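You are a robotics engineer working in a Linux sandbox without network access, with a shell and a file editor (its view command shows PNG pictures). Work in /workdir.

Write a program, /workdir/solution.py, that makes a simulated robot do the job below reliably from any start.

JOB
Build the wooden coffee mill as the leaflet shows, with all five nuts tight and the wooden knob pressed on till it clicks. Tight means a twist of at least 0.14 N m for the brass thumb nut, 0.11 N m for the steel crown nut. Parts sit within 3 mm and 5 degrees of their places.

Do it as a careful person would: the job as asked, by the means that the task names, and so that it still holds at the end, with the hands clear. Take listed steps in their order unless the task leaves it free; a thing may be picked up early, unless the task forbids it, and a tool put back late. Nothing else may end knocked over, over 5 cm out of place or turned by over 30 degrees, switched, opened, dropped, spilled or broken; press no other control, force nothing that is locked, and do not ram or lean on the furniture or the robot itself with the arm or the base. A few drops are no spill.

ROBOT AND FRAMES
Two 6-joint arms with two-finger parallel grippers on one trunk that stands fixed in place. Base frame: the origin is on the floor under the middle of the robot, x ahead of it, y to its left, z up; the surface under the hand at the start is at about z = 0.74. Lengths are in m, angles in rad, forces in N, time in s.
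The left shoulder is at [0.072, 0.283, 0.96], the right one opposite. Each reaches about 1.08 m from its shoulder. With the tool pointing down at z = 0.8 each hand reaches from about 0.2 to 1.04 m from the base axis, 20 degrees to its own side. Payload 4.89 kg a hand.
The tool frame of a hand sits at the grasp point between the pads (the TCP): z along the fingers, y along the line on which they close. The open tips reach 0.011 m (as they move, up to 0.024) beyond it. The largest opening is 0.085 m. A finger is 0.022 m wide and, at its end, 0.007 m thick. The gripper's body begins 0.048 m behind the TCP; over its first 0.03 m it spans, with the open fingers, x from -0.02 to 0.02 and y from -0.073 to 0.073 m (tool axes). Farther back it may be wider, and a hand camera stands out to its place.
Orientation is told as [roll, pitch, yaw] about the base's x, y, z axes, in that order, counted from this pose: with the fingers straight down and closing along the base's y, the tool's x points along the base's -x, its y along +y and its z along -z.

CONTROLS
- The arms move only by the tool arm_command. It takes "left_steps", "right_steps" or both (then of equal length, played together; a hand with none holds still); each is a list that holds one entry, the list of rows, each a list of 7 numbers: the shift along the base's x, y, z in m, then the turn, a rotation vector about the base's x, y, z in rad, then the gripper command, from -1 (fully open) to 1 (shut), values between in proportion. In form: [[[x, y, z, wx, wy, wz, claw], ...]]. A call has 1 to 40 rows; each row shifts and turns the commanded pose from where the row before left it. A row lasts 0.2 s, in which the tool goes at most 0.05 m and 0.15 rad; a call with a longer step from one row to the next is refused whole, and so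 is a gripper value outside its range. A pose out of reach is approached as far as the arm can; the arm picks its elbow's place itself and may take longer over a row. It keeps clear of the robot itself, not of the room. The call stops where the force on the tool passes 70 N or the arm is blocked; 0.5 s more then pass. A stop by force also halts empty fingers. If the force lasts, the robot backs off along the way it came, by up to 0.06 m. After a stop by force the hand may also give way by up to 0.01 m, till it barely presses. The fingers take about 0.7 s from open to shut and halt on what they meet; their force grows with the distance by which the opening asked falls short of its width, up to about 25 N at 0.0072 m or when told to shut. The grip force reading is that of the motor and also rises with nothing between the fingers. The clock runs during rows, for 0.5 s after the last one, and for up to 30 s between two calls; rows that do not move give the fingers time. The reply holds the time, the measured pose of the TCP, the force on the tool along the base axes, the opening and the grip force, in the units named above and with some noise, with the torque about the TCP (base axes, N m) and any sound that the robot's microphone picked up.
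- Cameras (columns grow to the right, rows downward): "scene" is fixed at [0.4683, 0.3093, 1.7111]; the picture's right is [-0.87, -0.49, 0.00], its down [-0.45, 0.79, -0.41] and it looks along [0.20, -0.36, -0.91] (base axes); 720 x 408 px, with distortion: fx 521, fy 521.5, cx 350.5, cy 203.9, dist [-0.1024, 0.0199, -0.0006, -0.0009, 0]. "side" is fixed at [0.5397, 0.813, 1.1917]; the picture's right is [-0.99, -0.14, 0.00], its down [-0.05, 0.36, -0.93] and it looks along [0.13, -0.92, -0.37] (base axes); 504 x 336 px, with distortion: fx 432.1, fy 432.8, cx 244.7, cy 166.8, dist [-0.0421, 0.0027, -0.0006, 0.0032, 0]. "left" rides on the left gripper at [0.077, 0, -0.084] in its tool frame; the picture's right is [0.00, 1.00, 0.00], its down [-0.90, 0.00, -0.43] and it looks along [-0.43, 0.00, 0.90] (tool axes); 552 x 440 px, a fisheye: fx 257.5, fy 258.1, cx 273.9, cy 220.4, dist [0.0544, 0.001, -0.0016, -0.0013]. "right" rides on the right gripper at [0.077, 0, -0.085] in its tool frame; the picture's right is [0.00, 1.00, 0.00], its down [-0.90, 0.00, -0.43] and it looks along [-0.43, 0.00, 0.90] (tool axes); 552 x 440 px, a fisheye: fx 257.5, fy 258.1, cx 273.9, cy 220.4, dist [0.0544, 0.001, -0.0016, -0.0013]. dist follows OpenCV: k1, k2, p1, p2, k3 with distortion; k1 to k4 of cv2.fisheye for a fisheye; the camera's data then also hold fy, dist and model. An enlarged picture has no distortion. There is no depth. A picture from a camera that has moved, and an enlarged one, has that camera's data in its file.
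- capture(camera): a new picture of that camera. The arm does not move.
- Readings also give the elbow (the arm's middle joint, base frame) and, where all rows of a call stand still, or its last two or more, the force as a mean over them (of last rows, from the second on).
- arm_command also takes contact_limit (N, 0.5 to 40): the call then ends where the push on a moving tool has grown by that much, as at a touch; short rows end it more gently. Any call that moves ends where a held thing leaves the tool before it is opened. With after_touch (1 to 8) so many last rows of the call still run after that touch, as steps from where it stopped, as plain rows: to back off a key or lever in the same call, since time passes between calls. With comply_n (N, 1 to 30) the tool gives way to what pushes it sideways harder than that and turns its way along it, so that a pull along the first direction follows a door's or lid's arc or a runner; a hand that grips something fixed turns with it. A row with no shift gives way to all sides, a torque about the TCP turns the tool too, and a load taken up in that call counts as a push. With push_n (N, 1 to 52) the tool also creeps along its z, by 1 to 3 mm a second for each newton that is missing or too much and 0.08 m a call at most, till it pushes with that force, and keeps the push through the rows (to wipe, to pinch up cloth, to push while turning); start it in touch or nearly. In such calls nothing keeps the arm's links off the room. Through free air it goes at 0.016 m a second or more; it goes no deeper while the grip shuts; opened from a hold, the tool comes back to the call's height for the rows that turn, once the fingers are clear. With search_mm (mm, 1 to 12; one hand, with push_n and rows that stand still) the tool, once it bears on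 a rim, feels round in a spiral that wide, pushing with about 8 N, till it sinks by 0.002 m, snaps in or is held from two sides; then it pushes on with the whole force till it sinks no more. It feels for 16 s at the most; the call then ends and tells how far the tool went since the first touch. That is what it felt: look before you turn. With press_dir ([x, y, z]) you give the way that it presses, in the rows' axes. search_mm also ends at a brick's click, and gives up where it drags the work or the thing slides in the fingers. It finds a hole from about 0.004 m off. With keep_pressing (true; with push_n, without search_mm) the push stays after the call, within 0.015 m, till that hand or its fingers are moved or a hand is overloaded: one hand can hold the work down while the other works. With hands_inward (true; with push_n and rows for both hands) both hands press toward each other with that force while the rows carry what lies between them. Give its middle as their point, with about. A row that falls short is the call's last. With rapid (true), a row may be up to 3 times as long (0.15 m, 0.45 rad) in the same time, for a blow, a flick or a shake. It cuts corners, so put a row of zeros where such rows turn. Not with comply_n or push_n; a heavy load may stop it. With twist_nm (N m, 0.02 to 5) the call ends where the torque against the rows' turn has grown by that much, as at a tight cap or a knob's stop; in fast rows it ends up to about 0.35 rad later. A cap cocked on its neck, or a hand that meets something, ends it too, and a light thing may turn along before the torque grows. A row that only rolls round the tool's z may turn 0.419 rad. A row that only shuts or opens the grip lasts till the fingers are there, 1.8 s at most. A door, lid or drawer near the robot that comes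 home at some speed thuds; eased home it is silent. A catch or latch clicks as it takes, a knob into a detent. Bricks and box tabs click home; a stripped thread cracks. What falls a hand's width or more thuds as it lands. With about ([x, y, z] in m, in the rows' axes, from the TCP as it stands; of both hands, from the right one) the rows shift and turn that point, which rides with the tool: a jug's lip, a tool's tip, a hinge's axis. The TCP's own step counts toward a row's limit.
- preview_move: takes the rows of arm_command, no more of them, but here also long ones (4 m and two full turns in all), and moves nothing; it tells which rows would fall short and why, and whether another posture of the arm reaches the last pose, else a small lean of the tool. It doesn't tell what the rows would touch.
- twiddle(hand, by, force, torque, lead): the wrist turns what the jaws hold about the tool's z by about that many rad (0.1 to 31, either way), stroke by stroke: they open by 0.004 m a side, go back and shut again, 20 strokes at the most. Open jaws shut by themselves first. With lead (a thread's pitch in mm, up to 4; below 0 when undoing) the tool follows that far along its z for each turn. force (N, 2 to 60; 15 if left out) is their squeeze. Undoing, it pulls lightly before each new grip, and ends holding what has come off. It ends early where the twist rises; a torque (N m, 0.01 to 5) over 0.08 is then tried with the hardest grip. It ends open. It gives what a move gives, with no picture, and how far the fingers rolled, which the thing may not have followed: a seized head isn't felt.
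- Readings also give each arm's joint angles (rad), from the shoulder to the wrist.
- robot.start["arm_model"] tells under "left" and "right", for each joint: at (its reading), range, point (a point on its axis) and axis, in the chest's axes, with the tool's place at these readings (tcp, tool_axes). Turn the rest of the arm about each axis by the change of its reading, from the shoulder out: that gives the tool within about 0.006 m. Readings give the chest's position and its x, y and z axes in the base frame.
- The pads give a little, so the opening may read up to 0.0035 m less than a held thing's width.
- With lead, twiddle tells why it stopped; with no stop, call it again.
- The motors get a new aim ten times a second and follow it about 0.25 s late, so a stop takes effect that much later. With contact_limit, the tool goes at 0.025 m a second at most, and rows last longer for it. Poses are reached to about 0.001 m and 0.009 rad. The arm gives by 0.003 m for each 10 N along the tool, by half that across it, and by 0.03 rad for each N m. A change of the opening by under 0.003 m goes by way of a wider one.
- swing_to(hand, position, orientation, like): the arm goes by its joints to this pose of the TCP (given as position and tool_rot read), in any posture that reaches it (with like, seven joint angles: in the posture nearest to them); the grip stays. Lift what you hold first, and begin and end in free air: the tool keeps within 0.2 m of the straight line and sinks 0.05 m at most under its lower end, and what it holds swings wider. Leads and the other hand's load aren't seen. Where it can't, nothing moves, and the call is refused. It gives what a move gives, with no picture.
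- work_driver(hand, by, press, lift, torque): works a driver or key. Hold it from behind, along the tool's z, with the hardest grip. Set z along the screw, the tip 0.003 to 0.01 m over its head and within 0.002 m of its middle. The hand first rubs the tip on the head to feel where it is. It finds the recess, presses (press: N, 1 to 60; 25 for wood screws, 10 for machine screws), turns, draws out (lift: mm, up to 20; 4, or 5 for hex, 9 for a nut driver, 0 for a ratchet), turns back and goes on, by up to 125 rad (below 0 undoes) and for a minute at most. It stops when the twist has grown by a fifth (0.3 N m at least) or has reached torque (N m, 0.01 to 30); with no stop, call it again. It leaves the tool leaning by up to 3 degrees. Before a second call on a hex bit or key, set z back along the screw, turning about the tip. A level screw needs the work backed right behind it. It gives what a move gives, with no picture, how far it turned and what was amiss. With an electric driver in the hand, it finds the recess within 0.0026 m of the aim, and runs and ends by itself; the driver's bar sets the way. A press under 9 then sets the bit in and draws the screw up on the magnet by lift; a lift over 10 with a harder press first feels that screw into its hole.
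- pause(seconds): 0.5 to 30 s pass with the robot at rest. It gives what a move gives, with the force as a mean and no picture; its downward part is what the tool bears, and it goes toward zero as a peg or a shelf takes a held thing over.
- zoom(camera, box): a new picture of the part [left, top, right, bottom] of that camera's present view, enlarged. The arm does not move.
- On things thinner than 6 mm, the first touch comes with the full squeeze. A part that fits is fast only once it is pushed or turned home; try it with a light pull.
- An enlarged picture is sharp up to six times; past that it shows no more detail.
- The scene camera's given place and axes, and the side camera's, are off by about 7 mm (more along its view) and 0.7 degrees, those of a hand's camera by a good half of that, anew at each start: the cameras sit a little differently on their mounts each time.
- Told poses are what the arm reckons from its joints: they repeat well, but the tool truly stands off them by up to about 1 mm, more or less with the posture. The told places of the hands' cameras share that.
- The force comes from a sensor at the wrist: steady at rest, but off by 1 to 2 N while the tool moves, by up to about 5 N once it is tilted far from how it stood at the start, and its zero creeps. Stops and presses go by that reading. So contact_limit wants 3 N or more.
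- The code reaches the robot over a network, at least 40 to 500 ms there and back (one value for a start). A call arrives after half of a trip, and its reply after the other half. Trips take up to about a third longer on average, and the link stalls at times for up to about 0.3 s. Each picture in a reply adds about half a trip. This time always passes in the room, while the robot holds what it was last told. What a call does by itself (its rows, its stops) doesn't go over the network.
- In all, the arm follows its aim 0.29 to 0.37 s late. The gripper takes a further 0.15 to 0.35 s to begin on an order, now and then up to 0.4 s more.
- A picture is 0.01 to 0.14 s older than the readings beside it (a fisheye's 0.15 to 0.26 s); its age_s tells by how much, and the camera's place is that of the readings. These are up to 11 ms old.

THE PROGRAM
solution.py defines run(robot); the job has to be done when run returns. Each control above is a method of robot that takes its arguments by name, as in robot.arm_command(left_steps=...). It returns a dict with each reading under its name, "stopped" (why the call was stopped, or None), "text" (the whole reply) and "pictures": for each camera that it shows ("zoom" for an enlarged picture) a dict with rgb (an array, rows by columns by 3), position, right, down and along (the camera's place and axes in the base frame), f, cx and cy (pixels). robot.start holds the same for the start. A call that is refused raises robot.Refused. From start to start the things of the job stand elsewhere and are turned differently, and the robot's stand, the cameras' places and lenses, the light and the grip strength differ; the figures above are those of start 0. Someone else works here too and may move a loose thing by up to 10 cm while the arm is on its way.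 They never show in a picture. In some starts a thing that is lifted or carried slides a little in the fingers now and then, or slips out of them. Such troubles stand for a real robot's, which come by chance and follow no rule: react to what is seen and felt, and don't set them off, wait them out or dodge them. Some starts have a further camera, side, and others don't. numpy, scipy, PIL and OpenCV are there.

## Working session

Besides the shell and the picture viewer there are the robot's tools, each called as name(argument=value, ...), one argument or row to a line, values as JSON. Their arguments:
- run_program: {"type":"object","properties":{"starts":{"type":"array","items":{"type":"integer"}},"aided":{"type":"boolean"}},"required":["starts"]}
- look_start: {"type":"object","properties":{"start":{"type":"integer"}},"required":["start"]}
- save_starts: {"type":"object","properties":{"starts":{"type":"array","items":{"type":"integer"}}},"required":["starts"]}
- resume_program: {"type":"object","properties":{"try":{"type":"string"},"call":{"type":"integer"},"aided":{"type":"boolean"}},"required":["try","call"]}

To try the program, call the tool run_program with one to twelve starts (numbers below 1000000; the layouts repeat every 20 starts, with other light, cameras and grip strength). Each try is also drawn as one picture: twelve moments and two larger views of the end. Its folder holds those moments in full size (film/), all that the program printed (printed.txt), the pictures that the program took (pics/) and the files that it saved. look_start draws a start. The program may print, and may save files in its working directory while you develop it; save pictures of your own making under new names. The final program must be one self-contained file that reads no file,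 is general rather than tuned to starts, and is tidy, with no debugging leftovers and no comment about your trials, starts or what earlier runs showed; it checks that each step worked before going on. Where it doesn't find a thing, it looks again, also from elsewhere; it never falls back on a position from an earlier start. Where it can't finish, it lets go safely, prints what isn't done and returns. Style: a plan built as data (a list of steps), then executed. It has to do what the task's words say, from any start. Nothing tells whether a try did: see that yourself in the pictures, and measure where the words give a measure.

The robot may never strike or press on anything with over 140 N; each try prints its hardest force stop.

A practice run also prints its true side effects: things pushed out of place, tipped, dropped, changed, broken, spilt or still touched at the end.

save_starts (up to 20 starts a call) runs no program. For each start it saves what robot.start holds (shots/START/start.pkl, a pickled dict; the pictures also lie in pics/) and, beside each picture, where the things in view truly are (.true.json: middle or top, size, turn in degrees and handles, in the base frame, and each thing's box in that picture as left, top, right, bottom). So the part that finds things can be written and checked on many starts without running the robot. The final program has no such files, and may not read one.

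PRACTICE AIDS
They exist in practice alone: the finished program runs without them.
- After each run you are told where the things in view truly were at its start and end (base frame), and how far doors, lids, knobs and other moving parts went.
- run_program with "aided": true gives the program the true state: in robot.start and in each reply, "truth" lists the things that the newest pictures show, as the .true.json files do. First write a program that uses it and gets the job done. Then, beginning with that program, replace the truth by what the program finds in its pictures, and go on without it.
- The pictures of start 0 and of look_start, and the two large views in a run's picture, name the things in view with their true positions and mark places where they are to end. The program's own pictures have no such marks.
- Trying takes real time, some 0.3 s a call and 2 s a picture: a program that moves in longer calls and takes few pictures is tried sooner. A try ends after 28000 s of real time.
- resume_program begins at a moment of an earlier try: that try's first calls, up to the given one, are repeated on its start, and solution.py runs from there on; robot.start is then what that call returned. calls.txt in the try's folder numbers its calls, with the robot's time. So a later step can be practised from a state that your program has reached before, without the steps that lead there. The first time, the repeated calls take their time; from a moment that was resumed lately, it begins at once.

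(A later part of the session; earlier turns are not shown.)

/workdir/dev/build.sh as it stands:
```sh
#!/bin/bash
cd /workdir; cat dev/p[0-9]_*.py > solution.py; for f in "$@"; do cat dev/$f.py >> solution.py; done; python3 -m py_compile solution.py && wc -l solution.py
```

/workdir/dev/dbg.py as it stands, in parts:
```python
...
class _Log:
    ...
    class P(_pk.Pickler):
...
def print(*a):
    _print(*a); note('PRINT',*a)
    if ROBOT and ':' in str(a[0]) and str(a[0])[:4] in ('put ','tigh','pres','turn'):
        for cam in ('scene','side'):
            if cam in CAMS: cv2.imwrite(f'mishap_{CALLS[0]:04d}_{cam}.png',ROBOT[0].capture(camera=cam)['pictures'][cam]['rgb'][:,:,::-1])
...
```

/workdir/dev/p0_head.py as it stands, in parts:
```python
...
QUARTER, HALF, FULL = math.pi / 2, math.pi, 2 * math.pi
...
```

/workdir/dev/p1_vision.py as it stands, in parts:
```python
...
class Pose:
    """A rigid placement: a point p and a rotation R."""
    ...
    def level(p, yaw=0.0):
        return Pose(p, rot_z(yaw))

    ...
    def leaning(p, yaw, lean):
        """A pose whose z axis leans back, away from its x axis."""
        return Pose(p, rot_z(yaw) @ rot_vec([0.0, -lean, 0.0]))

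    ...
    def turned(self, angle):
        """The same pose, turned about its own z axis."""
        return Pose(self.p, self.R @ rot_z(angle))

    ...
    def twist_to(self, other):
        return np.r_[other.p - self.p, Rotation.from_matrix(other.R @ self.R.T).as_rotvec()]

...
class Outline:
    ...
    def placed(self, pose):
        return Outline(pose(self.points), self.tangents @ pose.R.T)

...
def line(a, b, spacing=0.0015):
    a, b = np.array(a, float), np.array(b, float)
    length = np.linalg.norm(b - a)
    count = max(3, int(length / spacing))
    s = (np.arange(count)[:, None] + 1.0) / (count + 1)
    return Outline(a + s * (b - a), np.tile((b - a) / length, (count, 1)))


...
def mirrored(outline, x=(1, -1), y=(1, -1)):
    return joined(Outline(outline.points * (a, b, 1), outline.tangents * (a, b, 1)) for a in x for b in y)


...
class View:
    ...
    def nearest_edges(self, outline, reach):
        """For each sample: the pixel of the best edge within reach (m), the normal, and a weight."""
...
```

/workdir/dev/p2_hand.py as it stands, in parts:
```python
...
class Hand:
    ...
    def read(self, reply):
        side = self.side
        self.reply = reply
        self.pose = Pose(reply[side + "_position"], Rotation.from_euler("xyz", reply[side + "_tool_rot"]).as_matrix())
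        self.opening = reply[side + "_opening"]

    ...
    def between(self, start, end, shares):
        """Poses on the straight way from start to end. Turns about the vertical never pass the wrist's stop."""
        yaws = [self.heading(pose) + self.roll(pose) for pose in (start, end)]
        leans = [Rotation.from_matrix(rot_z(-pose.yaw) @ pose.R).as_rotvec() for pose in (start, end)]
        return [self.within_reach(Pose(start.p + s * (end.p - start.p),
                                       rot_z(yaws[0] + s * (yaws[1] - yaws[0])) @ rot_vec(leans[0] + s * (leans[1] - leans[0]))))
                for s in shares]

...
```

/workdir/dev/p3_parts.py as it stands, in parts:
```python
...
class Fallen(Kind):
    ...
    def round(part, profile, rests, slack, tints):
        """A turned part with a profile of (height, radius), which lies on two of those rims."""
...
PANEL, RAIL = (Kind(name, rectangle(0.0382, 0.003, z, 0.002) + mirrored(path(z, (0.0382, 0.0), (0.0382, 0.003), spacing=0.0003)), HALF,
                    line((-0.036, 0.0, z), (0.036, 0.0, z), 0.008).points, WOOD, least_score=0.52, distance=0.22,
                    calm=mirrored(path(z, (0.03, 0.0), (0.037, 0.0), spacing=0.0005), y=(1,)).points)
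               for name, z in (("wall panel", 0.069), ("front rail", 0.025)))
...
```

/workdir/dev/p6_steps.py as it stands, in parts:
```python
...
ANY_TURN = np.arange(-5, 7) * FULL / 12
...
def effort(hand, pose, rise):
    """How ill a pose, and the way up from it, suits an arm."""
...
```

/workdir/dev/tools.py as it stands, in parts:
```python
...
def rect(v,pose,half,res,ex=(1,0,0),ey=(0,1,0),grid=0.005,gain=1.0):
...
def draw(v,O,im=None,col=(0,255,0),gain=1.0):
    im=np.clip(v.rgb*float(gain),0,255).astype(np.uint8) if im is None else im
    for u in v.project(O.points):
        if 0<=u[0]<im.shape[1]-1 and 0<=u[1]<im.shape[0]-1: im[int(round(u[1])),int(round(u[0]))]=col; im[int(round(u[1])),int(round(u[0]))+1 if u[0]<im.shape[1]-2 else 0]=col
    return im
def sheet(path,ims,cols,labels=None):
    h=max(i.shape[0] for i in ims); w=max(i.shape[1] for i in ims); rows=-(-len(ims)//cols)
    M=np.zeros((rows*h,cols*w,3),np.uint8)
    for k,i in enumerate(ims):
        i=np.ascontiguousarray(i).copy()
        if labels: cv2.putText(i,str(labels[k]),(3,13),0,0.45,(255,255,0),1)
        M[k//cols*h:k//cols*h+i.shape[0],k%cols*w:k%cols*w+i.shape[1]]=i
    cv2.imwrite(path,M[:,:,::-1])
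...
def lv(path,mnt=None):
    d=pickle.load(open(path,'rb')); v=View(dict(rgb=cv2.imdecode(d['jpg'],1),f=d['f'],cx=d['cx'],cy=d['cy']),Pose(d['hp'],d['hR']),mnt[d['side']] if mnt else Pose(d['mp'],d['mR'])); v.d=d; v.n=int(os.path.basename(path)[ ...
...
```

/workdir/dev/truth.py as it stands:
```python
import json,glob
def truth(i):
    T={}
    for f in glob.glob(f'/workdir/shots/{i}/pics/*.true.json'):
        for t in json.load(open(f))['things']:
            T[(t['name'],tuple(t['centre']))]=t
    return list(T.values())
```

```bash
cd /workdir; grep -v '^#\|  err' runs/027*/log.txt | grep -v 'cand \(rack\|top\|drawer\|hopper\|ring\|crank\|grind\|thumb\|spacer\|lock\|crown\|knob\)' | cut -c1-190
```

```text
   ===== 5 put the drawer in 00:50:57
   cand frame 0.49(0.570,-0.084,90) 0.13(0.749,0.256,0) 0.11(0.686,0.256,179)
   choose drawer right lean 0.00 crowd 0.0 rolls -0.86 -0.36 seat [ 0.556 -0.085  0.754] [0. 0. 1.]
   locate drawer v349 score 0.70 at [0.5151 0.1015] yaw 77.5 moved [20.6 -6. ] 178.3
   locate drawer v351 score 0.70 at [0.5152 0.1015] yaw 77.4 moved [ 0.1 -0.1] -0.0
   choose drawer right lean 0.00 crowd 0.0 rolls -0.89 2.78 seat [ 0.556 -0.085  0.754] [0. 0. 1.]
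   track v355 0.81 [ 0.3  0.3 -0.4]
   locate posts v358 score 0.55 at [ 0.5702 -0.0831] yaw -179.9 moved [0.7 1.4] -0.2
   track v359 0.85 [-0.2  0.1 -0.5]
   LOWER drawer True off [-0.4  0.3 -0. ]
   ===== 6 put the right wall in 00:52:48
   cand mill 0.46(0.570,-0.084,0) 0.20(0.573,-0.169,3) 0.18(0.549,-0.126,2)
   cand wall panel 0.42(0.301,0.265,57) 0.39(0.601,0.020,30) 0.37(0.279,0.178,74)
   cand wall panel* 0.69(0.298,0.146,166) 0.62(0.886,0.161,171) 0.59(0.598,0.050,110)
   locate wall panel* v389 score 0.73 at [0.2971 0.1466] yaw 165.2 moved [-0.9  0.1] -0.7
   choose wall panel* right lean 0.50 crowd 8.5 rolls 2.13 -0.59 seat [0.311 0.06  0.774] [0.88 0.   0.48]
   locate wall panel* v393 score 0.69 at [0.2976 0.1473] yaw 165.1 moved [0.5 0.7] -0.1
   choose wall panel* right lean 0.50 crowd 8.5 rolls 2.13 -0.59 seat [0.311 0.06  0.774] [0.88 0.   0.48]
   track v398 0.86 [-0.3 -0.4 -0.7]
   choose wall panel right lean 0.00 crowd 0.0 rolls 0.73 -0.29 seat [ 0.57  -0.129  0.754] [0. 0. 1.]
   locate wall panel v408 score 0.65 at [0.3146 0.0598] yaw 89.8 moved [ 0.6 -0.2] -0.2
   choose wall panel right lean 0.00 crowd 0.0 rolls 0.73 -0.29 seat [ 0.57  -0.129  0.754] [0. 0. 1.]
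   track v412 0.83 [ 0.   3.8 -0.2]
   PRINT put the right wall in: the wall panel was gripped off its middle
   PRINT FAILED 6
   ===== 9 put the front rail in 00:55:13
   cand mill 0.47(0.569,-0.083,0) 0.21(0.569,0.009,0) 0.16(0.478,-0.083,26)
   cand front rail 0.44(0.571,0.166,74) 0.44(0.875,-0.079,91) 0.43(0.536,0.238,91)
   cand front rail* 0.45(0.607,0.031,113) 0.36(0.499,0.235,0) 0.35(0.574,0.044,19)
   locate front rail* v438 score 0.52 at [0.607  0.0298] yaw 110.0 moved [-0.  -1.2] -3.4
   locate front rail v440 score 0.64 at [0.5716 0.1655] yaw 73.3 moved [ 0.6 -0.5] -0.8
   locate front rail* v442 score 0.36 at [0.5726 0.0439] yaw 22.3 moved [-1.4 -0.6] 2.9
   locate front rail v445 score 0.19 at [ 0.8573 -0.0687] yaw 123.7 moved [-18.2   9.8] 32.8
   locate front rail v448 score 0.56 at [0.6432 0.1337] yaw -105.8 moved [ 0.6 -1.9] 0.0
   locate front rail v448 score 0.56 at [0.6432 0.1337] yaw -105.8 moved [1.7 1.8] 0.0
   locate front rail v448 score 0.43 at [0.64   0.1244] yaw -105.8 moved [-0.6 -3.8] 0.0
   locate front rail v448 score 0.48 at [0.64   0.1244] yaw -105.8 moved [ 0.5 -0.1] 0.0
   locate front rail v448 score 0.43 at [0.6406 0.1242] yaw -105.8 moved [2.1 3.4] 0.0
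   locate front rail v450 score 0.52 at [0.646  0.1434] yaw -105.8 moved [0.6 2.3] 0.0
   locate front rail v450 score 0.54 at [0.6428 0.1345] yaw -105.8 moved [-1.5 -2.8] 0.0
   locate front rail v450 score 0.54 at [0.6428 0.1346] yaw -105.8 moved [-0.4  0.9] 0.0
   locate front rail v450 score 0.42 at [0.6416 0.1304] yaw -105.8 moved [-0.6  0.5] 0.0
   locate front rail v450 score 0.53 at [0.6408 0.125 ] yaw -105.8 moved [-0.4 -1.3] 0.0
   choose front rail right lean 0.30 crowd 0.2 rolls 0.66 1.32 seat [ 0.524 -0.083  0.798] [-0.   -0.3   0.96]
   locate front rail v453 score 0.76 at [0.5708 0.1659] yaw 73.3 moved [-0.8  0.4] 0.0
   choose front rail right lean 0.30 crowd 0.1 rolls 0.66 1.32 seat [ 0.524 -0.083  0.798] [-0.   -0.3   0.96]
   track v457 0.93 [-0.   1.2 -0.2]
   locate posts v460 score 0.58 at [ 0.5702 -0.0832] yaw 90.0 moved [ 1.  -0.6] 0.0
   track v461 0.90 [0.  1.7 0.3]
   LOWER front rail True off [-0.  -0.2 -0.4]
   ===== 7 put the back wall in 00:57:44
   cand mill 0.45(0.568,-0.084,0) 0.20(0.565,-0.178,85) 0.17(0.561,-0.127,89)
   cand wall panel 0.47(0.315,0.059,91) 0.42(0.299,0.265,57) 0.39(0.628,0.269,91)
   cand wall panel* 0.62(0.884,0.161,171) 0.58(0.598,0.050,110) 0.35(0.454,0.247,0)
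   locate wall panel* v494 score 0.63 at [0.8863 0.1613] yaw 170.5 moved [ 1.8 -0.2] -0.6
   locate wall panel* v496 score 0.50 at [0.5982 0.0515] yaw 111.6 moved [0.2 1. ] 1.8
   locate wall panel v498 score 0.67 at [0.3142 0.0597] yaw 89.7 moved [-0.3  0.2] -1.2
   locate wall panel v500 score 0.36 at [0.3025 0.2567] yaw 90.0 moved [ 3.  -8.3] 32.8
   locate wall panel v502 score 0.59 at [0.6777 0.1257] yaw -105.8 moved [ 0.4 -1.6] 0.0
   locate wall panel v502 score 0.59 at [0.678  0.1256] yaw -105.8 moved [1.8 2. ] 0.0
   locate wall panel v502 score 0.46 at [0.6755 0.1177] yaw -105.8 moved [ 0.3 -2.2] 0.0
   locate wall panel v502 score 0.51 at [0.6745 0.1142] yaw -105.8 moved [ 0.3 -2. ] 0.0
   locate wall panel v502 score 0.54 at [0.6737 0.1116] yaw -105.8 moved [ 0.6 -0.9] 0.0
   locate wall panel v504 score 0.39 at [0.6787 0.1299] yaw -105.8 moved [-1.1 -3.2] 0.0
   locate wall panel v504 score 0.58 at [0.6784 0.1274] yaw -105.8 moved [-0.4 -2. ] 0.0
   locate wall panel v504 score 0.58 at [0.6784 0.1274] yaw -105.8 moved [0.7 1.7] 0.0
   locate wall panel v504 score 0.48 at [0.6757 0.1192] yaw -105.8 moved [-1.  -2.8] 0.0
   locate wall panel v504 score 0.50 at [0.6748 0.1163] yaw -105.8 moved [-0.8 -2. ] 0.0
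   choose wall panel* left lean 0.50 crowd 9.1 rolls -0.02 -1.72 seat [0.483 0.044 0.774] [-0.76 -0.44  0.48]
   locate wall panel* v507 score 0.60 at [0.8861 0.1616] yaw 170.5 moved [-0.1  0.3] 0.0
   choose wall panel* left lean 0.50 crowd 9.1 rolls -0.02 -1.72 seat [0.483 0.044 0.774] [-0.76 -0.44  0.48]
   track v512 0.72 [0.1 2.  0.8]
   PRINT put the back wall in: the left hand was stopped: out of reach
   PRINT FAILED 7
   ===== 8 put the left wall in 00:59:54
   cand mill 0.47(0.569,-0.083,0) 0.19(0.569,0.009,0) 0.16(0.668,-0.092,80)
   cand wall panel 0.53(0.315,0.061,91) 0.40(0.808,-0.491,165) 0.40(0.541,0.238,91)
   cand wall panel* 0.54(0.598,0.053,112) 0.35(0.379,0.238,0) 0.33(0.577,0.238,0)
   locate wall panel* v546 score 0.55 at [0.598 0.051] yaw 111.6 moved [ 0.  -2.5] -0.8
   locate wall panel v548 score 0.65 at [0.314 0.06 ] yaw 89.6 moved [-0.5 -1. ] -1.3
   locate wall panel v551 score 0.30 at [ 0.8222 -0.4959] yaw 176.7 moved [14.2 -4.9] 11.8
   locate wall panel v554 score 0.37 at [0.529  0.2324] yaw 90.1 moved [-12.   -5.6] -0.8
   locate wall panel v556 score 0.60 at [0.6782 0.1242] yaw -105.8 moved [-0.5 -1.6] 0.0
   locate wall panel v556 score 0.60 at [0.6782 0.1241] yaw -105.8 moved [0.5 2.1] 0.0
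   locate wall panel v556 score 0.43 at [0.6759 0.1171] yaw -105.8 moved [-0.8 -1.3] 0.0
   locate wall panel v556 score 0.55 at [0.6744 0.1117] yaw -105.8 moved [-1.3 -3. ] 0.0
   locate wall panel v556 score 0.54 at [0.6744 0.1117] yaw -105.8 moved [-0.2  0.7] 0.0
   locate wall panel v558 score 0.51 at [0.6789 0.1285] yaw -105.8 moved [-1.4 -3. ] 0.0
   locate wall panel v558 score 0.59 at [0.6785 0.126 ] yaw -105.8 moved [-0.8 -1.8] 0.0
   locate wall panel v558 score 0.59 at [0.6784 0.1259] yaw -105.8 moved [0.2 1.8] 0.0
   locate wall panel v558 score 0.44 at [0.6764 0.1194] yaw -105.8 moved [-0.8 -1.1] 0.0
   locate wall panel v558 score 0.55 at [0.6746 0.1132] yaw -105.8 moved [-1.5 -3.6] 0.0
   choose wall panel right lean 0.00 crowd 0.0 rolls 0.73 -0.43 seat [ 0.569 -0.038  0.754] [0. 0. 1.]
   locate wall panel v562 score 0.69 at [0.3143 0.0596] yaw 89.7 moved [ 0.3 -0.4] 0.0
   choose wall panel right lean 0.00 crowd 0.0 rolls 0.73 -0.43 seat [ 0.569 -0.038  0.754] [0. 0. 1.]
   track v566 0.82 [0.  4.2 0.2]
   PRINT put the left wall in: the wall panel was gripped off its middle
   PRINT FAILED 8
   PRINT drawer:r-0.0 rail:r-0.4
   PRINT real 651 s, calls 570, sim 1416.0 01:01:48
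```

View /workdir/runs/027_start23/film.png

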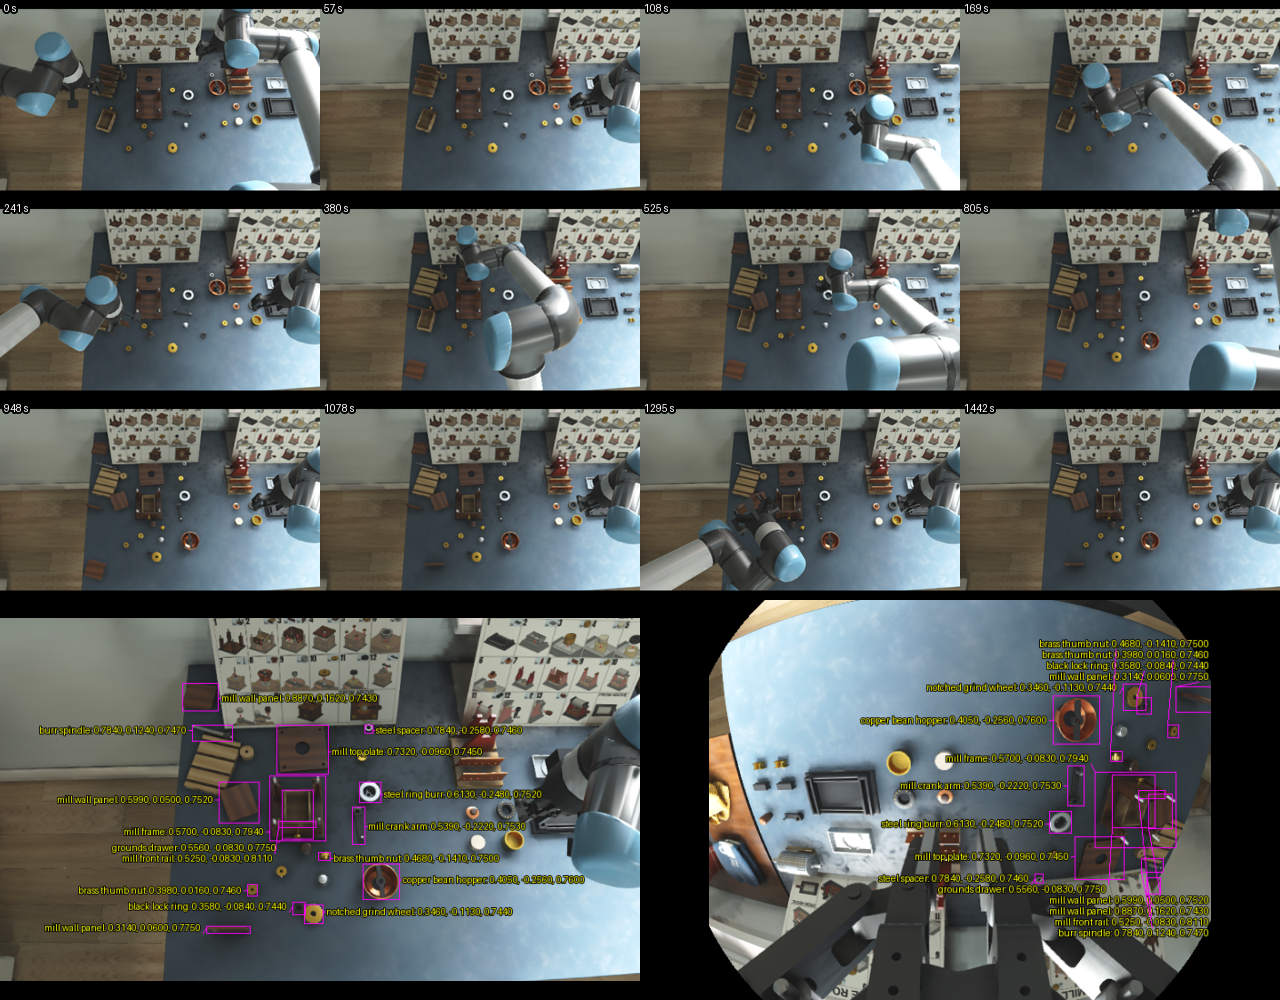

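```bash
cd /workdir; cat > dev/t.py <<'EOF'
exec(open('/workdir/dev/tools.py').read())
ims=[]
for run,n,K,p,yaw in (('027_start23',412,PANEL,(0.3146,0.0598,0.74),89.8),('027_start23',566,PANEL,(0.3143,0.0596,0.74),89.7),('027_start23',408,PANEL,(0.3146,0.0598,0.74),89.8),('027_start23',457,RAIL,(0.5708,0.1659,0.74),73.3)):
    v=lv(f'runs/{run}/v{n:04d}.pkl'); im=draw(v,K.fine.placed(Pose.level(p,math.radians(yaw))),gain=1.8); print(v.rgb.shape, v.hand_pose.p); ims.append(im)
sheet('my/m.png',ims,2)
EOF
python3 dev/t.py; grep 'track' runs/026*/log.txt | head -8;  grep '^#\(39[4-9]\|40[0-7]\|51[0-9]\|52[0-5]\) ' runs/027*/log.txt | cut -c1-260
```

```text
(552, 552, 3) [0.3143 0.0597 0.8152]
(552, 552, 3) [0.3146 0.0593 0.8152]
(552, 552, 3) [0.3135 0.1324 0.9502]
(552, 552, 3) [0.5686 0.1587 0.7798]
   track v78 0.82 [ 0.4  0.3 -0.4]
   track v95 0.90 [ 0.   0.4 -0.3]
   track v110 0.91 [-0.   0.4 -0.5]
   track v125 0.90 [-0.   0.4 -0.2]
   track v139 0.64 [0.  0.  0.2]
   track v153 0.74 [-0.1  0.3 -0.3]
   track v165 0.87 [-0.1 -0.2 -1.3]
   track v177 1.00 [-0.1  0.2 -1.3]
#394 s6 t=966.5 (6.1s) arm_command right  p=[0.3217, 0.1376, 1.0074] r=[-0.002, -0.476, 2.676] F=[-0.3, 0.3, -0.4] T=[-0.03, -0.01, 0.02] w=0.0848 g=0.1  
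#395 s6 t=969.6 (2.3s) arm_command right  p=[0.3239, 0.1402, 0.7961] r=[-0.002, -0.494, 2.881] F=[-0.7, 0.5, 0.2] T=[-0.06, -0.09, 0.05] w=0.0848 g=0.1  
#396 s6 t=972.5 (1.8s) arm_command right {'contact_limit': 4} p=[0.3243, 0.1402, 0.7588] r=[-0.002, -0.494, 2.881] F=[-0.7, 0.3, 0.6] T=[-0.05, -0.11, 0.04] w=0.0848 g=0.1  
#397 s6 t=975.0 (2.3s) arm_command right  p=[0.3243, 0.1402, 0.759] r=[-0.002, -0.496, 2.881] F=[-0.8, 0.42, 0.38] T=[-0.05, -0.11, 0.05] w=0.0767 g=27.2  
#399 s6 t=977.7 (2.0s) arm_command right  p=[0.3241, 0.1404, 0.7837] r=[-0.002, -0.494, 2.881] F=[-0.3, 0.4, -0.4] T=[-0.03, -0.02, 0.03] w=0.0767 g=27.9  
#400 s6 t=986.8 (9.0s) arm_command right  p=[0.3311, 0.0615, 0.8469] r=[-0.004, 1.079, 0.0] F=[-2.3, 0.3, 0.2] T=[0.01, -0.17, 0.12] w=0.0767 g=28.0  
#401 s6 t=988.3 (1.2s) arm_command right  p=[0.3298, 0.0592, 0.8319] r=[-0.004, 1.079, 0.0] F=[-2.4, 0.6, -0.4] T=[0.01, -0.11, 0.16] w=0.0767 g=27.3  
#402 s6 t=990.2 (1.8s) arm_command right  p=[0.3304, 0.06, 0.8319] r=[-0.003, 1.078, -0.004] F=[-2.2, 0.7, -0.6] T=[-0.01, -0.07, 0.15] w=0.0767 g=28.0  
#403 s6 t=994.8 (4.9s) arm_command right {'contact_limit': 4} p=[0.3301, 0.0597, 0.8028] r=[-0.003, 1.078, -0.004] F=[-2.0, 0.8, 1.0] T=[0.0, -0.07, 0.16] w=0.0767 g=27.2 STOP stopped in row 18 (right hand): touch 
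#404 s6 t=996.4 (1.1s) arm_command right  p=[0.3301, 0.0597, 0.8028] r=[-0.003, 1.078, -0.004] F=[-2.08, 0.59, 0.12] T=[-0.01, -0.13, 0.16] w=0.0853 g=0.1  
#405 s6 t=998.5 (1.1s) arm_command right  p=[0.3302, 0.0598, 0.8327] r=[-0.003, 1.078, -0.004] F=[-1.9, 0.8, -1.0] T=[-0.02, 0.03, 0.17] w=0.0853 g=0.1  
#406 s6 t=1000.6 (2.0s) arm_command right  p=[0.3301, 0.0598, 0.8326] r=[-0.003, 1.078, -0.004] F=[-1.92, 0.9, -0.86] T=[-0.02, 0.0, 0.19] w=0.02 g=0.1  
#407 s6 t=1006.0 (3.9s) arm_command right  p=[0.3135, 0.1324, 0.9502] r=[0.0, -0.004, 1.573] F=[0.0, -0.2, 0.3] T=[0.05, -0.01, 0.0] w=0.02 g=0.0  
#510 s7 t=1281.9 (1.9s) arm_command left {'contact_limit': 4} p=[0.8595, 0.1663, 0.7593] r=[-0.002, -0.503, -0.164] F=[-0.6, -1.7, 0.5] T=[0.23, -0.08, 0.17] w=0.0848 g=0.2  
#511 s7 t=1284.4 (2.2s) arm_command left  p=[0.8595, 0.1664, 0.7594] r=[-0.002, -0.503, -0.164] F=[-0.36, -1.56, 0.55] T=[0.24, -0.04, 0.17] w=0.0767 g=27.7  
#513 s7 t=1287.1 (1.9s) arm_command left  p=[0.8593, 0.1665, 0.7843] r=[-0.002, -0.503, -0.164] F=[-0.3, -2.1, -0.3] T=[0.28, -0.04, 0.14] w=0.0767 g=28.0  
#514 s7 t=1294.2 (6.7s) arm_command left  p=[0.4757, 0.0376, 1.0475] r=[-0.002, 1.024, -2.555] F=[0.0, -1.9, -0.1] T=[0.13, -0.03, 0.2] w=0.0767 g=27.8  left hand out of reach, approached as far as the arm can: row 30 (row 30: the arm would meet the robot's bo
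#516 s7 t=1302.1 (7.7s) arm_command left  p=[0.8594, 0.1658, 0.8044] r=[-0.002, -0.506, -0.168] F=[-0.7, -1.9, 0.8] T=[0.27, -0.03, 0.15] w=0.0767 g=28.2  
#517 s7 t=1303.6 (1.3s) arm_command left  p=[0.8592, 0.1656, 0.7894] r=[-0.002, -0.506, -0.168] F=[0.2, -1.3, 0.0] T=[0.2, 0.03, 0.12] w=0.0767 g=27.3  
#518 s7 t=1305.5 (1.8s) arm_command left  p=[0.8593, 0.1656, 0.7896] r=[-0.002, -0.506, -0.168] F=[-0.2, -1.5, 0.5] T=[0.23, 0.02, 0.12] w=0.0767 g=28.2  
#519 s7 t=1307.4 (1.7s) arm_command left  p=[0.8596, 0.1666, 0.7896] r=[-0.002, -0.506, -0.168] F=[-0.2, -1.7, 0.0] T=[0.21, -0.01, 0.12] w=0.0767 g=27.6  
#520 s7 t=1312.1 (5.2s) arm_command left {'contact_limit': 4} p=[0.8598, 0.1665, 0.7596] r=[-0.002, -0.506, -0.168] F=[-0.8, -1.8, 1.1] T=[0.23, -0.11, 0.16] w=0.0767 g=27.7 STOP stopped in row 19 (left hand): touch 
#521 s7 t=1313.6 (1.3s) arm_command left  p=[0.8598, 0.1665, 0.7596] r=[-0.002, -0.506, -0.168] F=[-0.75, -1.81, 0.16] T=[0.23, -0.12, 0.16] w=0.0853 g=0.0  
#522 s7 t=1315.7 (1.4s) arm_command left  p=[0.86, 0.1667, 0.789] r=[-0.002, -0.506, -0.168] F=[-0.5, -2.4, 0.2] T=[0.31, -0.07, 0.17] w=0.0853 g=0.1  
#523 s7 t=1317.7 (1.2s) arm_command left  p=[0.8451, 0.1692, 0.8157] r=[-0.002, -0.506, -0.168] F=[0.4, -1.5, 1.0] T=[0.22, 0.1, 0.09] w=0.0853 g=0.0  
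#524 s7 t=1323.0 (3.0s) arm_command left  p=[0.4496, 0.4601, 1.0792] r=[0.002, -0.002, 0.0] F=[-0.5, -0.8, 0.8] T=[0.15, -0.07, -0.02] w=0.0853 g=0.0  
#525 s8 t=1326.3 (1.9s) arm_command left  p=[0.4226, 0.1896, 1.0903] r=[0.003, -0.002, 0.0] F=[-0.1, -0.1, 0.7] T=[-0.01, -0.01, -0.01] w=0.0853 g=0.0  
```

View /workdir/my/m.png

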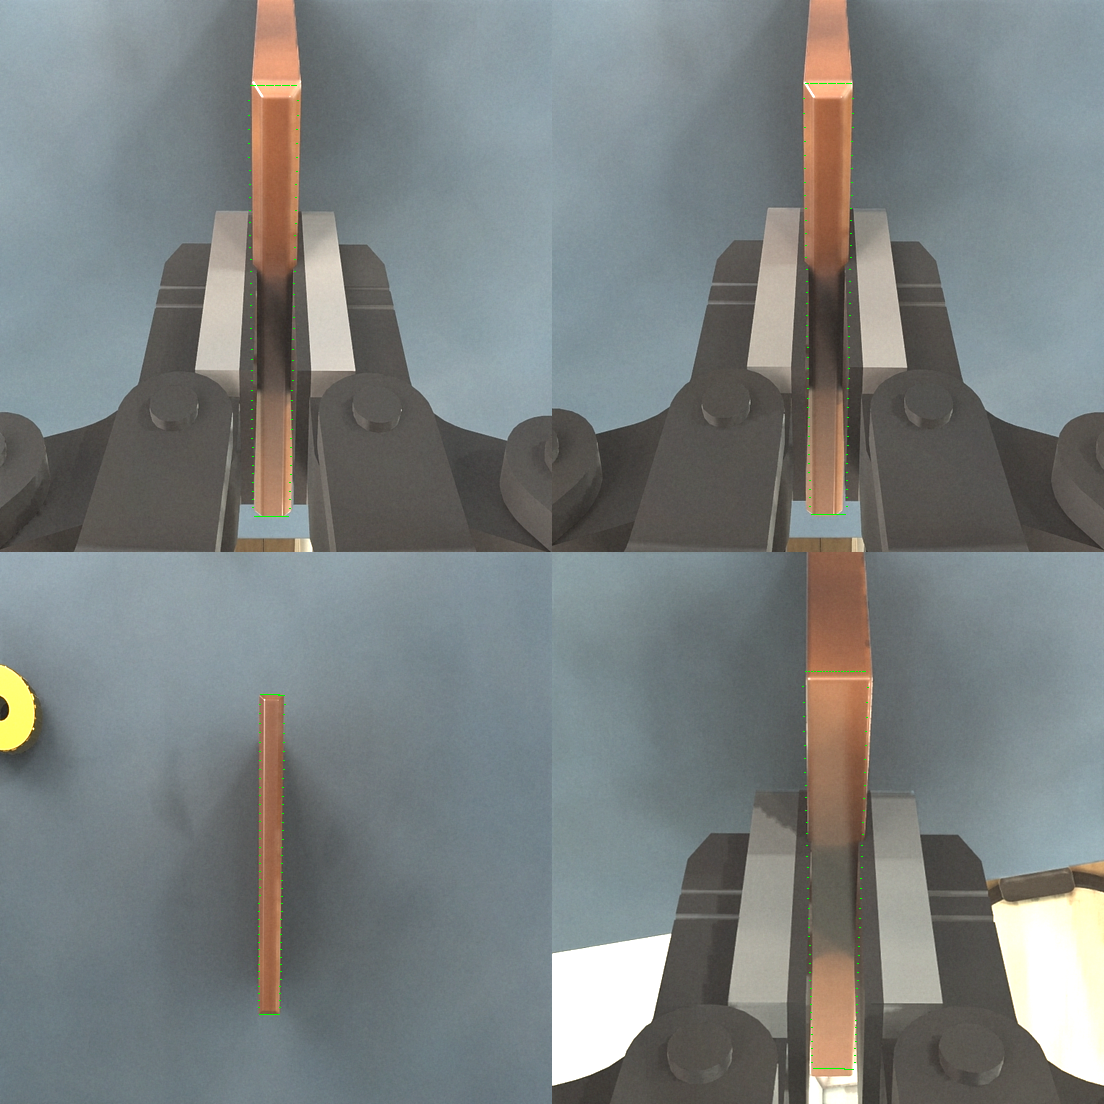

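```bash
cd /workdir; cat > dev/t.py <<'EOF'
exec(open('/workdir/dev/tools.py').read())
ims=[]
for n,p,yaw in ((393,(0.2976,0.1473,0.746),165.1),(389,(0.2971,0.1466,0.746),165.2),(507,(0.8861,0.1616,0.746),170.5),(546,(0.598,0.051,0.752),111.6)):
    v=lv(f'runs/027_start23/v{n:04d}.pkl'); ims.append(rect(v,Pose.level(p,math.radians(yaw)),0.045,0.00016,grid=0,gain=1.7)); print(v.camera.p)
sheet('my/m.png',ims,2)
EOF
python3 dev/t.py; grep '^#514 ' runs/027*/log.txt
```

```text
[0.2984 0.1461 0.8762]
[0.2973 0.1473 0.9248]
[0.8853 0.1617 1.0863]
[0.5981 0.0541 0.9379]
#514 s7 t=1294.2 (6.7s) arm_command left  p=[0.4757, 0.0376, 1.0475] r=[-0.002, 1.024, -2.555] F=[0.0, -1.9, -0.1] T=[0.13, -0.03, 0.2] w=0.0767 g=27.8  left hand out of reach, approached as far as the arm can: row 30 (row 30: the arm would meet the robot's body; short by 0.01 m and 0.07 rad)
```

View /workdir/my/m.png

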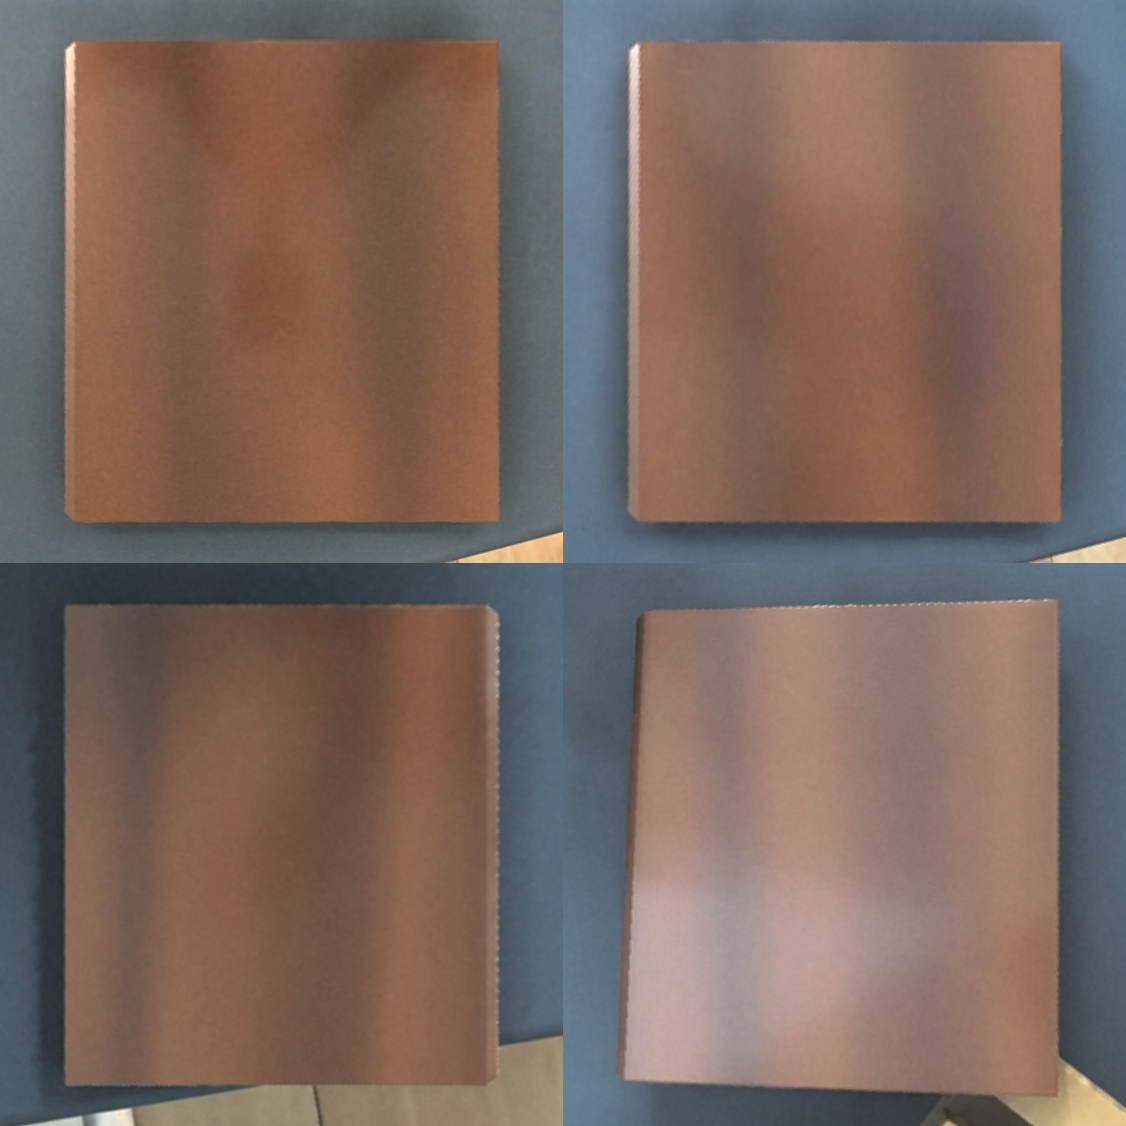

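```bash
cd /workdir; cat > dev/t.py <<'EOF'
exec(open('/workdir/dev/tools.py').read())
half=0.0345
tell=line((half-0.0016,-0.035,0.006),(half-0.0016,0.035,0.006),0.002)
cor=mirrored(line((half-0.0016,0.0382,0.0055),(half,0.0367,0.005),0.0002),x=(1,))
for n,p,yaw in ((393,(0.2976,0.1473,0.74),165.1),(389,(0.2971,0.1466,0.74),165.2),(507,(0.8861,0.1616,0.74),170.5),(494,(0.8863,0.1613,0.74),170.5),(546,(0.598,0.051,0.74),111.6)):
    v=lv(f'runs/027_start23/v{n:04d}.pkl'); P=Pose.level(p,math.radians(yaw))
    print(n,[[round(float(v.nearest_edges(o.placed(q),0.0004)[2].mean()),2) for q in (P,P.turned(HALF))] for o in (tell,cor)])
EOF
python3 dev/t.py; cp dev/cfg.py dev/cfg_test.py; cat > dev/cfg.py <<'EOF'
def test(b):
    h=b.hands[0]
    def pv(goal,show=False):
        way=[h.aim]+h.between(h.aim,goal,np.linspace(0.125,1,8))
        rows=[[float(x) for x in a.twist_to(c)]+[h.claw] for a,c in zip(way,way[1:])]
        t=_time.time(); r=b.robot._r.preview_move(left_steps=[rows])
        if show: print({k:v for k,v in r.items() if k!='pictures'},_time.time()-t)
        return r
    pv(Pose.leaning((0.4757,0.0376,1.05),-2.618,-1.07),True)
    pv(Pose.leaning((0.4757,0.0376,0.85),-2.618,-1.07),True)
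    pv(Pose.leaning((0.5,0.2,0.85),0,0),True)
    for x,y in ((0.35,0.1),(0.48,0.04),(0.6,0.1),(0.6,-0.1),(0.75,0.1)):
        for z in (0.81,1.0):
            out=[]
            for yaw in ANY_TURN:
                g=Pose.leaning((x,y,z),yaw,-1.07); t=pv(g)['text']
                out.append(f"{effort(h,g,0):.1f}{'B' if 'body' in t else 'S' if 'short by' in t else ''}")
            print(x,y,z,*out)
CFG=dict(attempts=1,last=5,after=test,state='/workdir/runs/026_start23/state_0327_dropped.pkl')
EOF
dev/build.sh dbg cfg
```

```text
393 [[0.14, 0.96], [0.18, 0.72]]
389 [[0.06, 0.96], [0.12, 0.98]]
507 [[0.95, 0.07], [0.89, 0.33]]
494 [[0.95, 0.04], [0.95, 0.15]]
546 [[0.11, 0.11], [0.08, 0.45]]
1687 solution.py
```

resume_program(
  try="026_start23",
  call=327,
)

```text
start 23: the program ran to its end; ended at 825 s after 123 calls; force stops 0; side effects: none; picture: runs/028_start23/film.png
truly, at the start (base frame, m): mill frame middle [0.57, -0.083, 0.794], turned -90.0 degrees; grounds drawer middle [0.512, 0.101, 0.761], turned 71.0 degrees; mill wall panel middle [0.676, 0.12, 0.781], turned -105.0 degrees; mill wall panel middle [0.711, 0.11, 0.781], turned -105.0 degrees; mill wall panel middle [0.745, 0.101, 0.781], turned -105.0 degrees; mill front rail middle [0.641, 0.129, 0.759], turned -105.0 degrees; mill top plate middle [0.707, -0.085, 0.745], turned -92.0 degrees; steel ring burr middle [0.617, -0.264, 0.752], turned -75.0 degrees; burr spindle middle [0.724, 0.036, 0.806], turned -105.0 degrees; copper bean hopper middle [0.646, -0.398, 0.76], turned 7.0 degrees; steel spacer middle [0.722, -0.387, 0.746], turned -29.0 degrees; notched grind wheel middle [0.382, -0.183, 0.744], turned 55.0 degrees; black lock ring middle [0.433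, -0.321, 0.744], turned -39.0 degrees; mill crank arm middle [0.535, -0.235, 0.753], turned -103.0 degrees; brass thumb nut middle [0.383, 0.005, 0.746], turned 69.0 degrees; brass thumb nut middle [0.484, -0.42, 0.746], turned 69.0 degrees
truly, at the end (base frame, m): mill frame middle [0.57, -0.083, 0.794], turned -90.0 degrees; grounds drawer middle [0.515, 0.101, 0.761], turned 78.0 degrees; mill wall panel middle [0.298, 0.147, 0.743], turned -105.0 degrees; mill wall panel middle [0.599, 0.05, 0.752], turned -159.0 degrees; mill wall panel middle [0.886, 0.162, 0.743], turned -100.0 degrees; mill front rail middle [0.571, 0.166, 0.753], turned -107.0 degrees; mill top plate middle [0.732, -0.096, 0.745], turned -86.0 degrees; steel ring burr middle [0.613, -0.248, 0.752], turned -72.0 degrees; burr spindle middle [0.784, 0.124, 0.747], turned 160.0 degrees; copper bean hopper middle [0.405, -0.256, 0.76], turned 6.0 degrees; steel spacer middle [0.784, -0.258, 0.746], turned -64.0 degrees; notched grind wheel middle [0.346, -0.113, 0.744], turned 62.0 degrees; black lock ring middle [0.358, -0.084, 0.744], turned -34.0 degrees; mill crank arm middle [0.539, -0.222, 0.753], turned -175.0 degrees; brass thumb nut middle [0.398, 0.016, 0.746], turned 69.0 degrees; brass thumb nut middle [0.468, -0.141, 0.75], turned 105.0 degrees
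{'stopped': None, 'text': "left hand would fall short: row 8 (row 8: the arm would meet the robot's body; short by 0.011 m and 0.07 rad; no clear posture reaches the last pose from here; it does with the tool turned by [0.105, 0.07, 0.227] rad about the base axes)", 'left hand would fall short': "row 8 (row 8: the arm would meet the robot's body; short by 0.011 m and 0.07 rad; no clear posture reaches the last pose from here; it does with the tool turned by [0.105, 0.07, 0.227] rad about the base axes)"} 0.3664569854736328
{'stopped': None, 'text': "left hand would fall short: row 8 (row 8: the arm would meet the robot's body; short by 0.009 m and 0.052 rad; no clear posture reaches the last pose from here; it does with the tool turned by [0.105, 0.07, 0.227] rad about the base axes)", 'left hand would fall short': "row 8 (row 8: the arm would meet the robot's body; short by 0.009 m and 0.052 rad; no clear posture reaches the last pose from here; it does with the tool turned by [0.105, 0.07, 0.227] rad about the base axes)"} 0.3631935119628906
{'stopped': None, 'text': 'every row is in reach', 'every row is in reach': ''} 0.316117525100708
0.35 0.1 0.81 9.5 5.6 0.8 0.5 0.0 0.1 0.2 0.8 4.4 6.0B infB 8.5B
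0.35 0.1 1.0 9.5 5.6 0.8 0.5 0.0 0.1 0.2 0.8 4.4 6.0B infB 8.5
0.48 0.04 0.81 4.8 2.4 1.3 1.0 0.3 0.1 0.2 1.3 2.0 inf infS inf
0.48 0.04 1.0 4.8B 2.4 1.3 1.0 0.3 0.1 0.2 1.3 2.0 0.4 infS 4.2
0.6 0.1 0.81 1.4 2.4 1.1 0.6 0.1 0.1 0.1 0.8 2.0 0.9 inf inf
0.6 0.1 1.0 1.4 2.4 1.1 0.9 inf 0.5 0.1 0.8 2.0 0.9 inf inf
0.6 -0.1 0.81 3.3B 3.6 inf inf inf inf 0.2 1.8 1.7 inf infS inf
0.6 -0.1 1.0 3.3B 3.6 inf inf inf inf 0.5 1.8 1.7 2.2 infS 1.5
0.75 0.1 0.81 0.8 2.5 1.7 inf inf inf inf 0.8 2.0 0.9 inf inf
0.75 0.1 1.0 0.8 2.5 inf inf inf inf inf 0.8 2.0 0.9 inf inf

real 44 s, calls 327, sim 777.2 01:06:22
```

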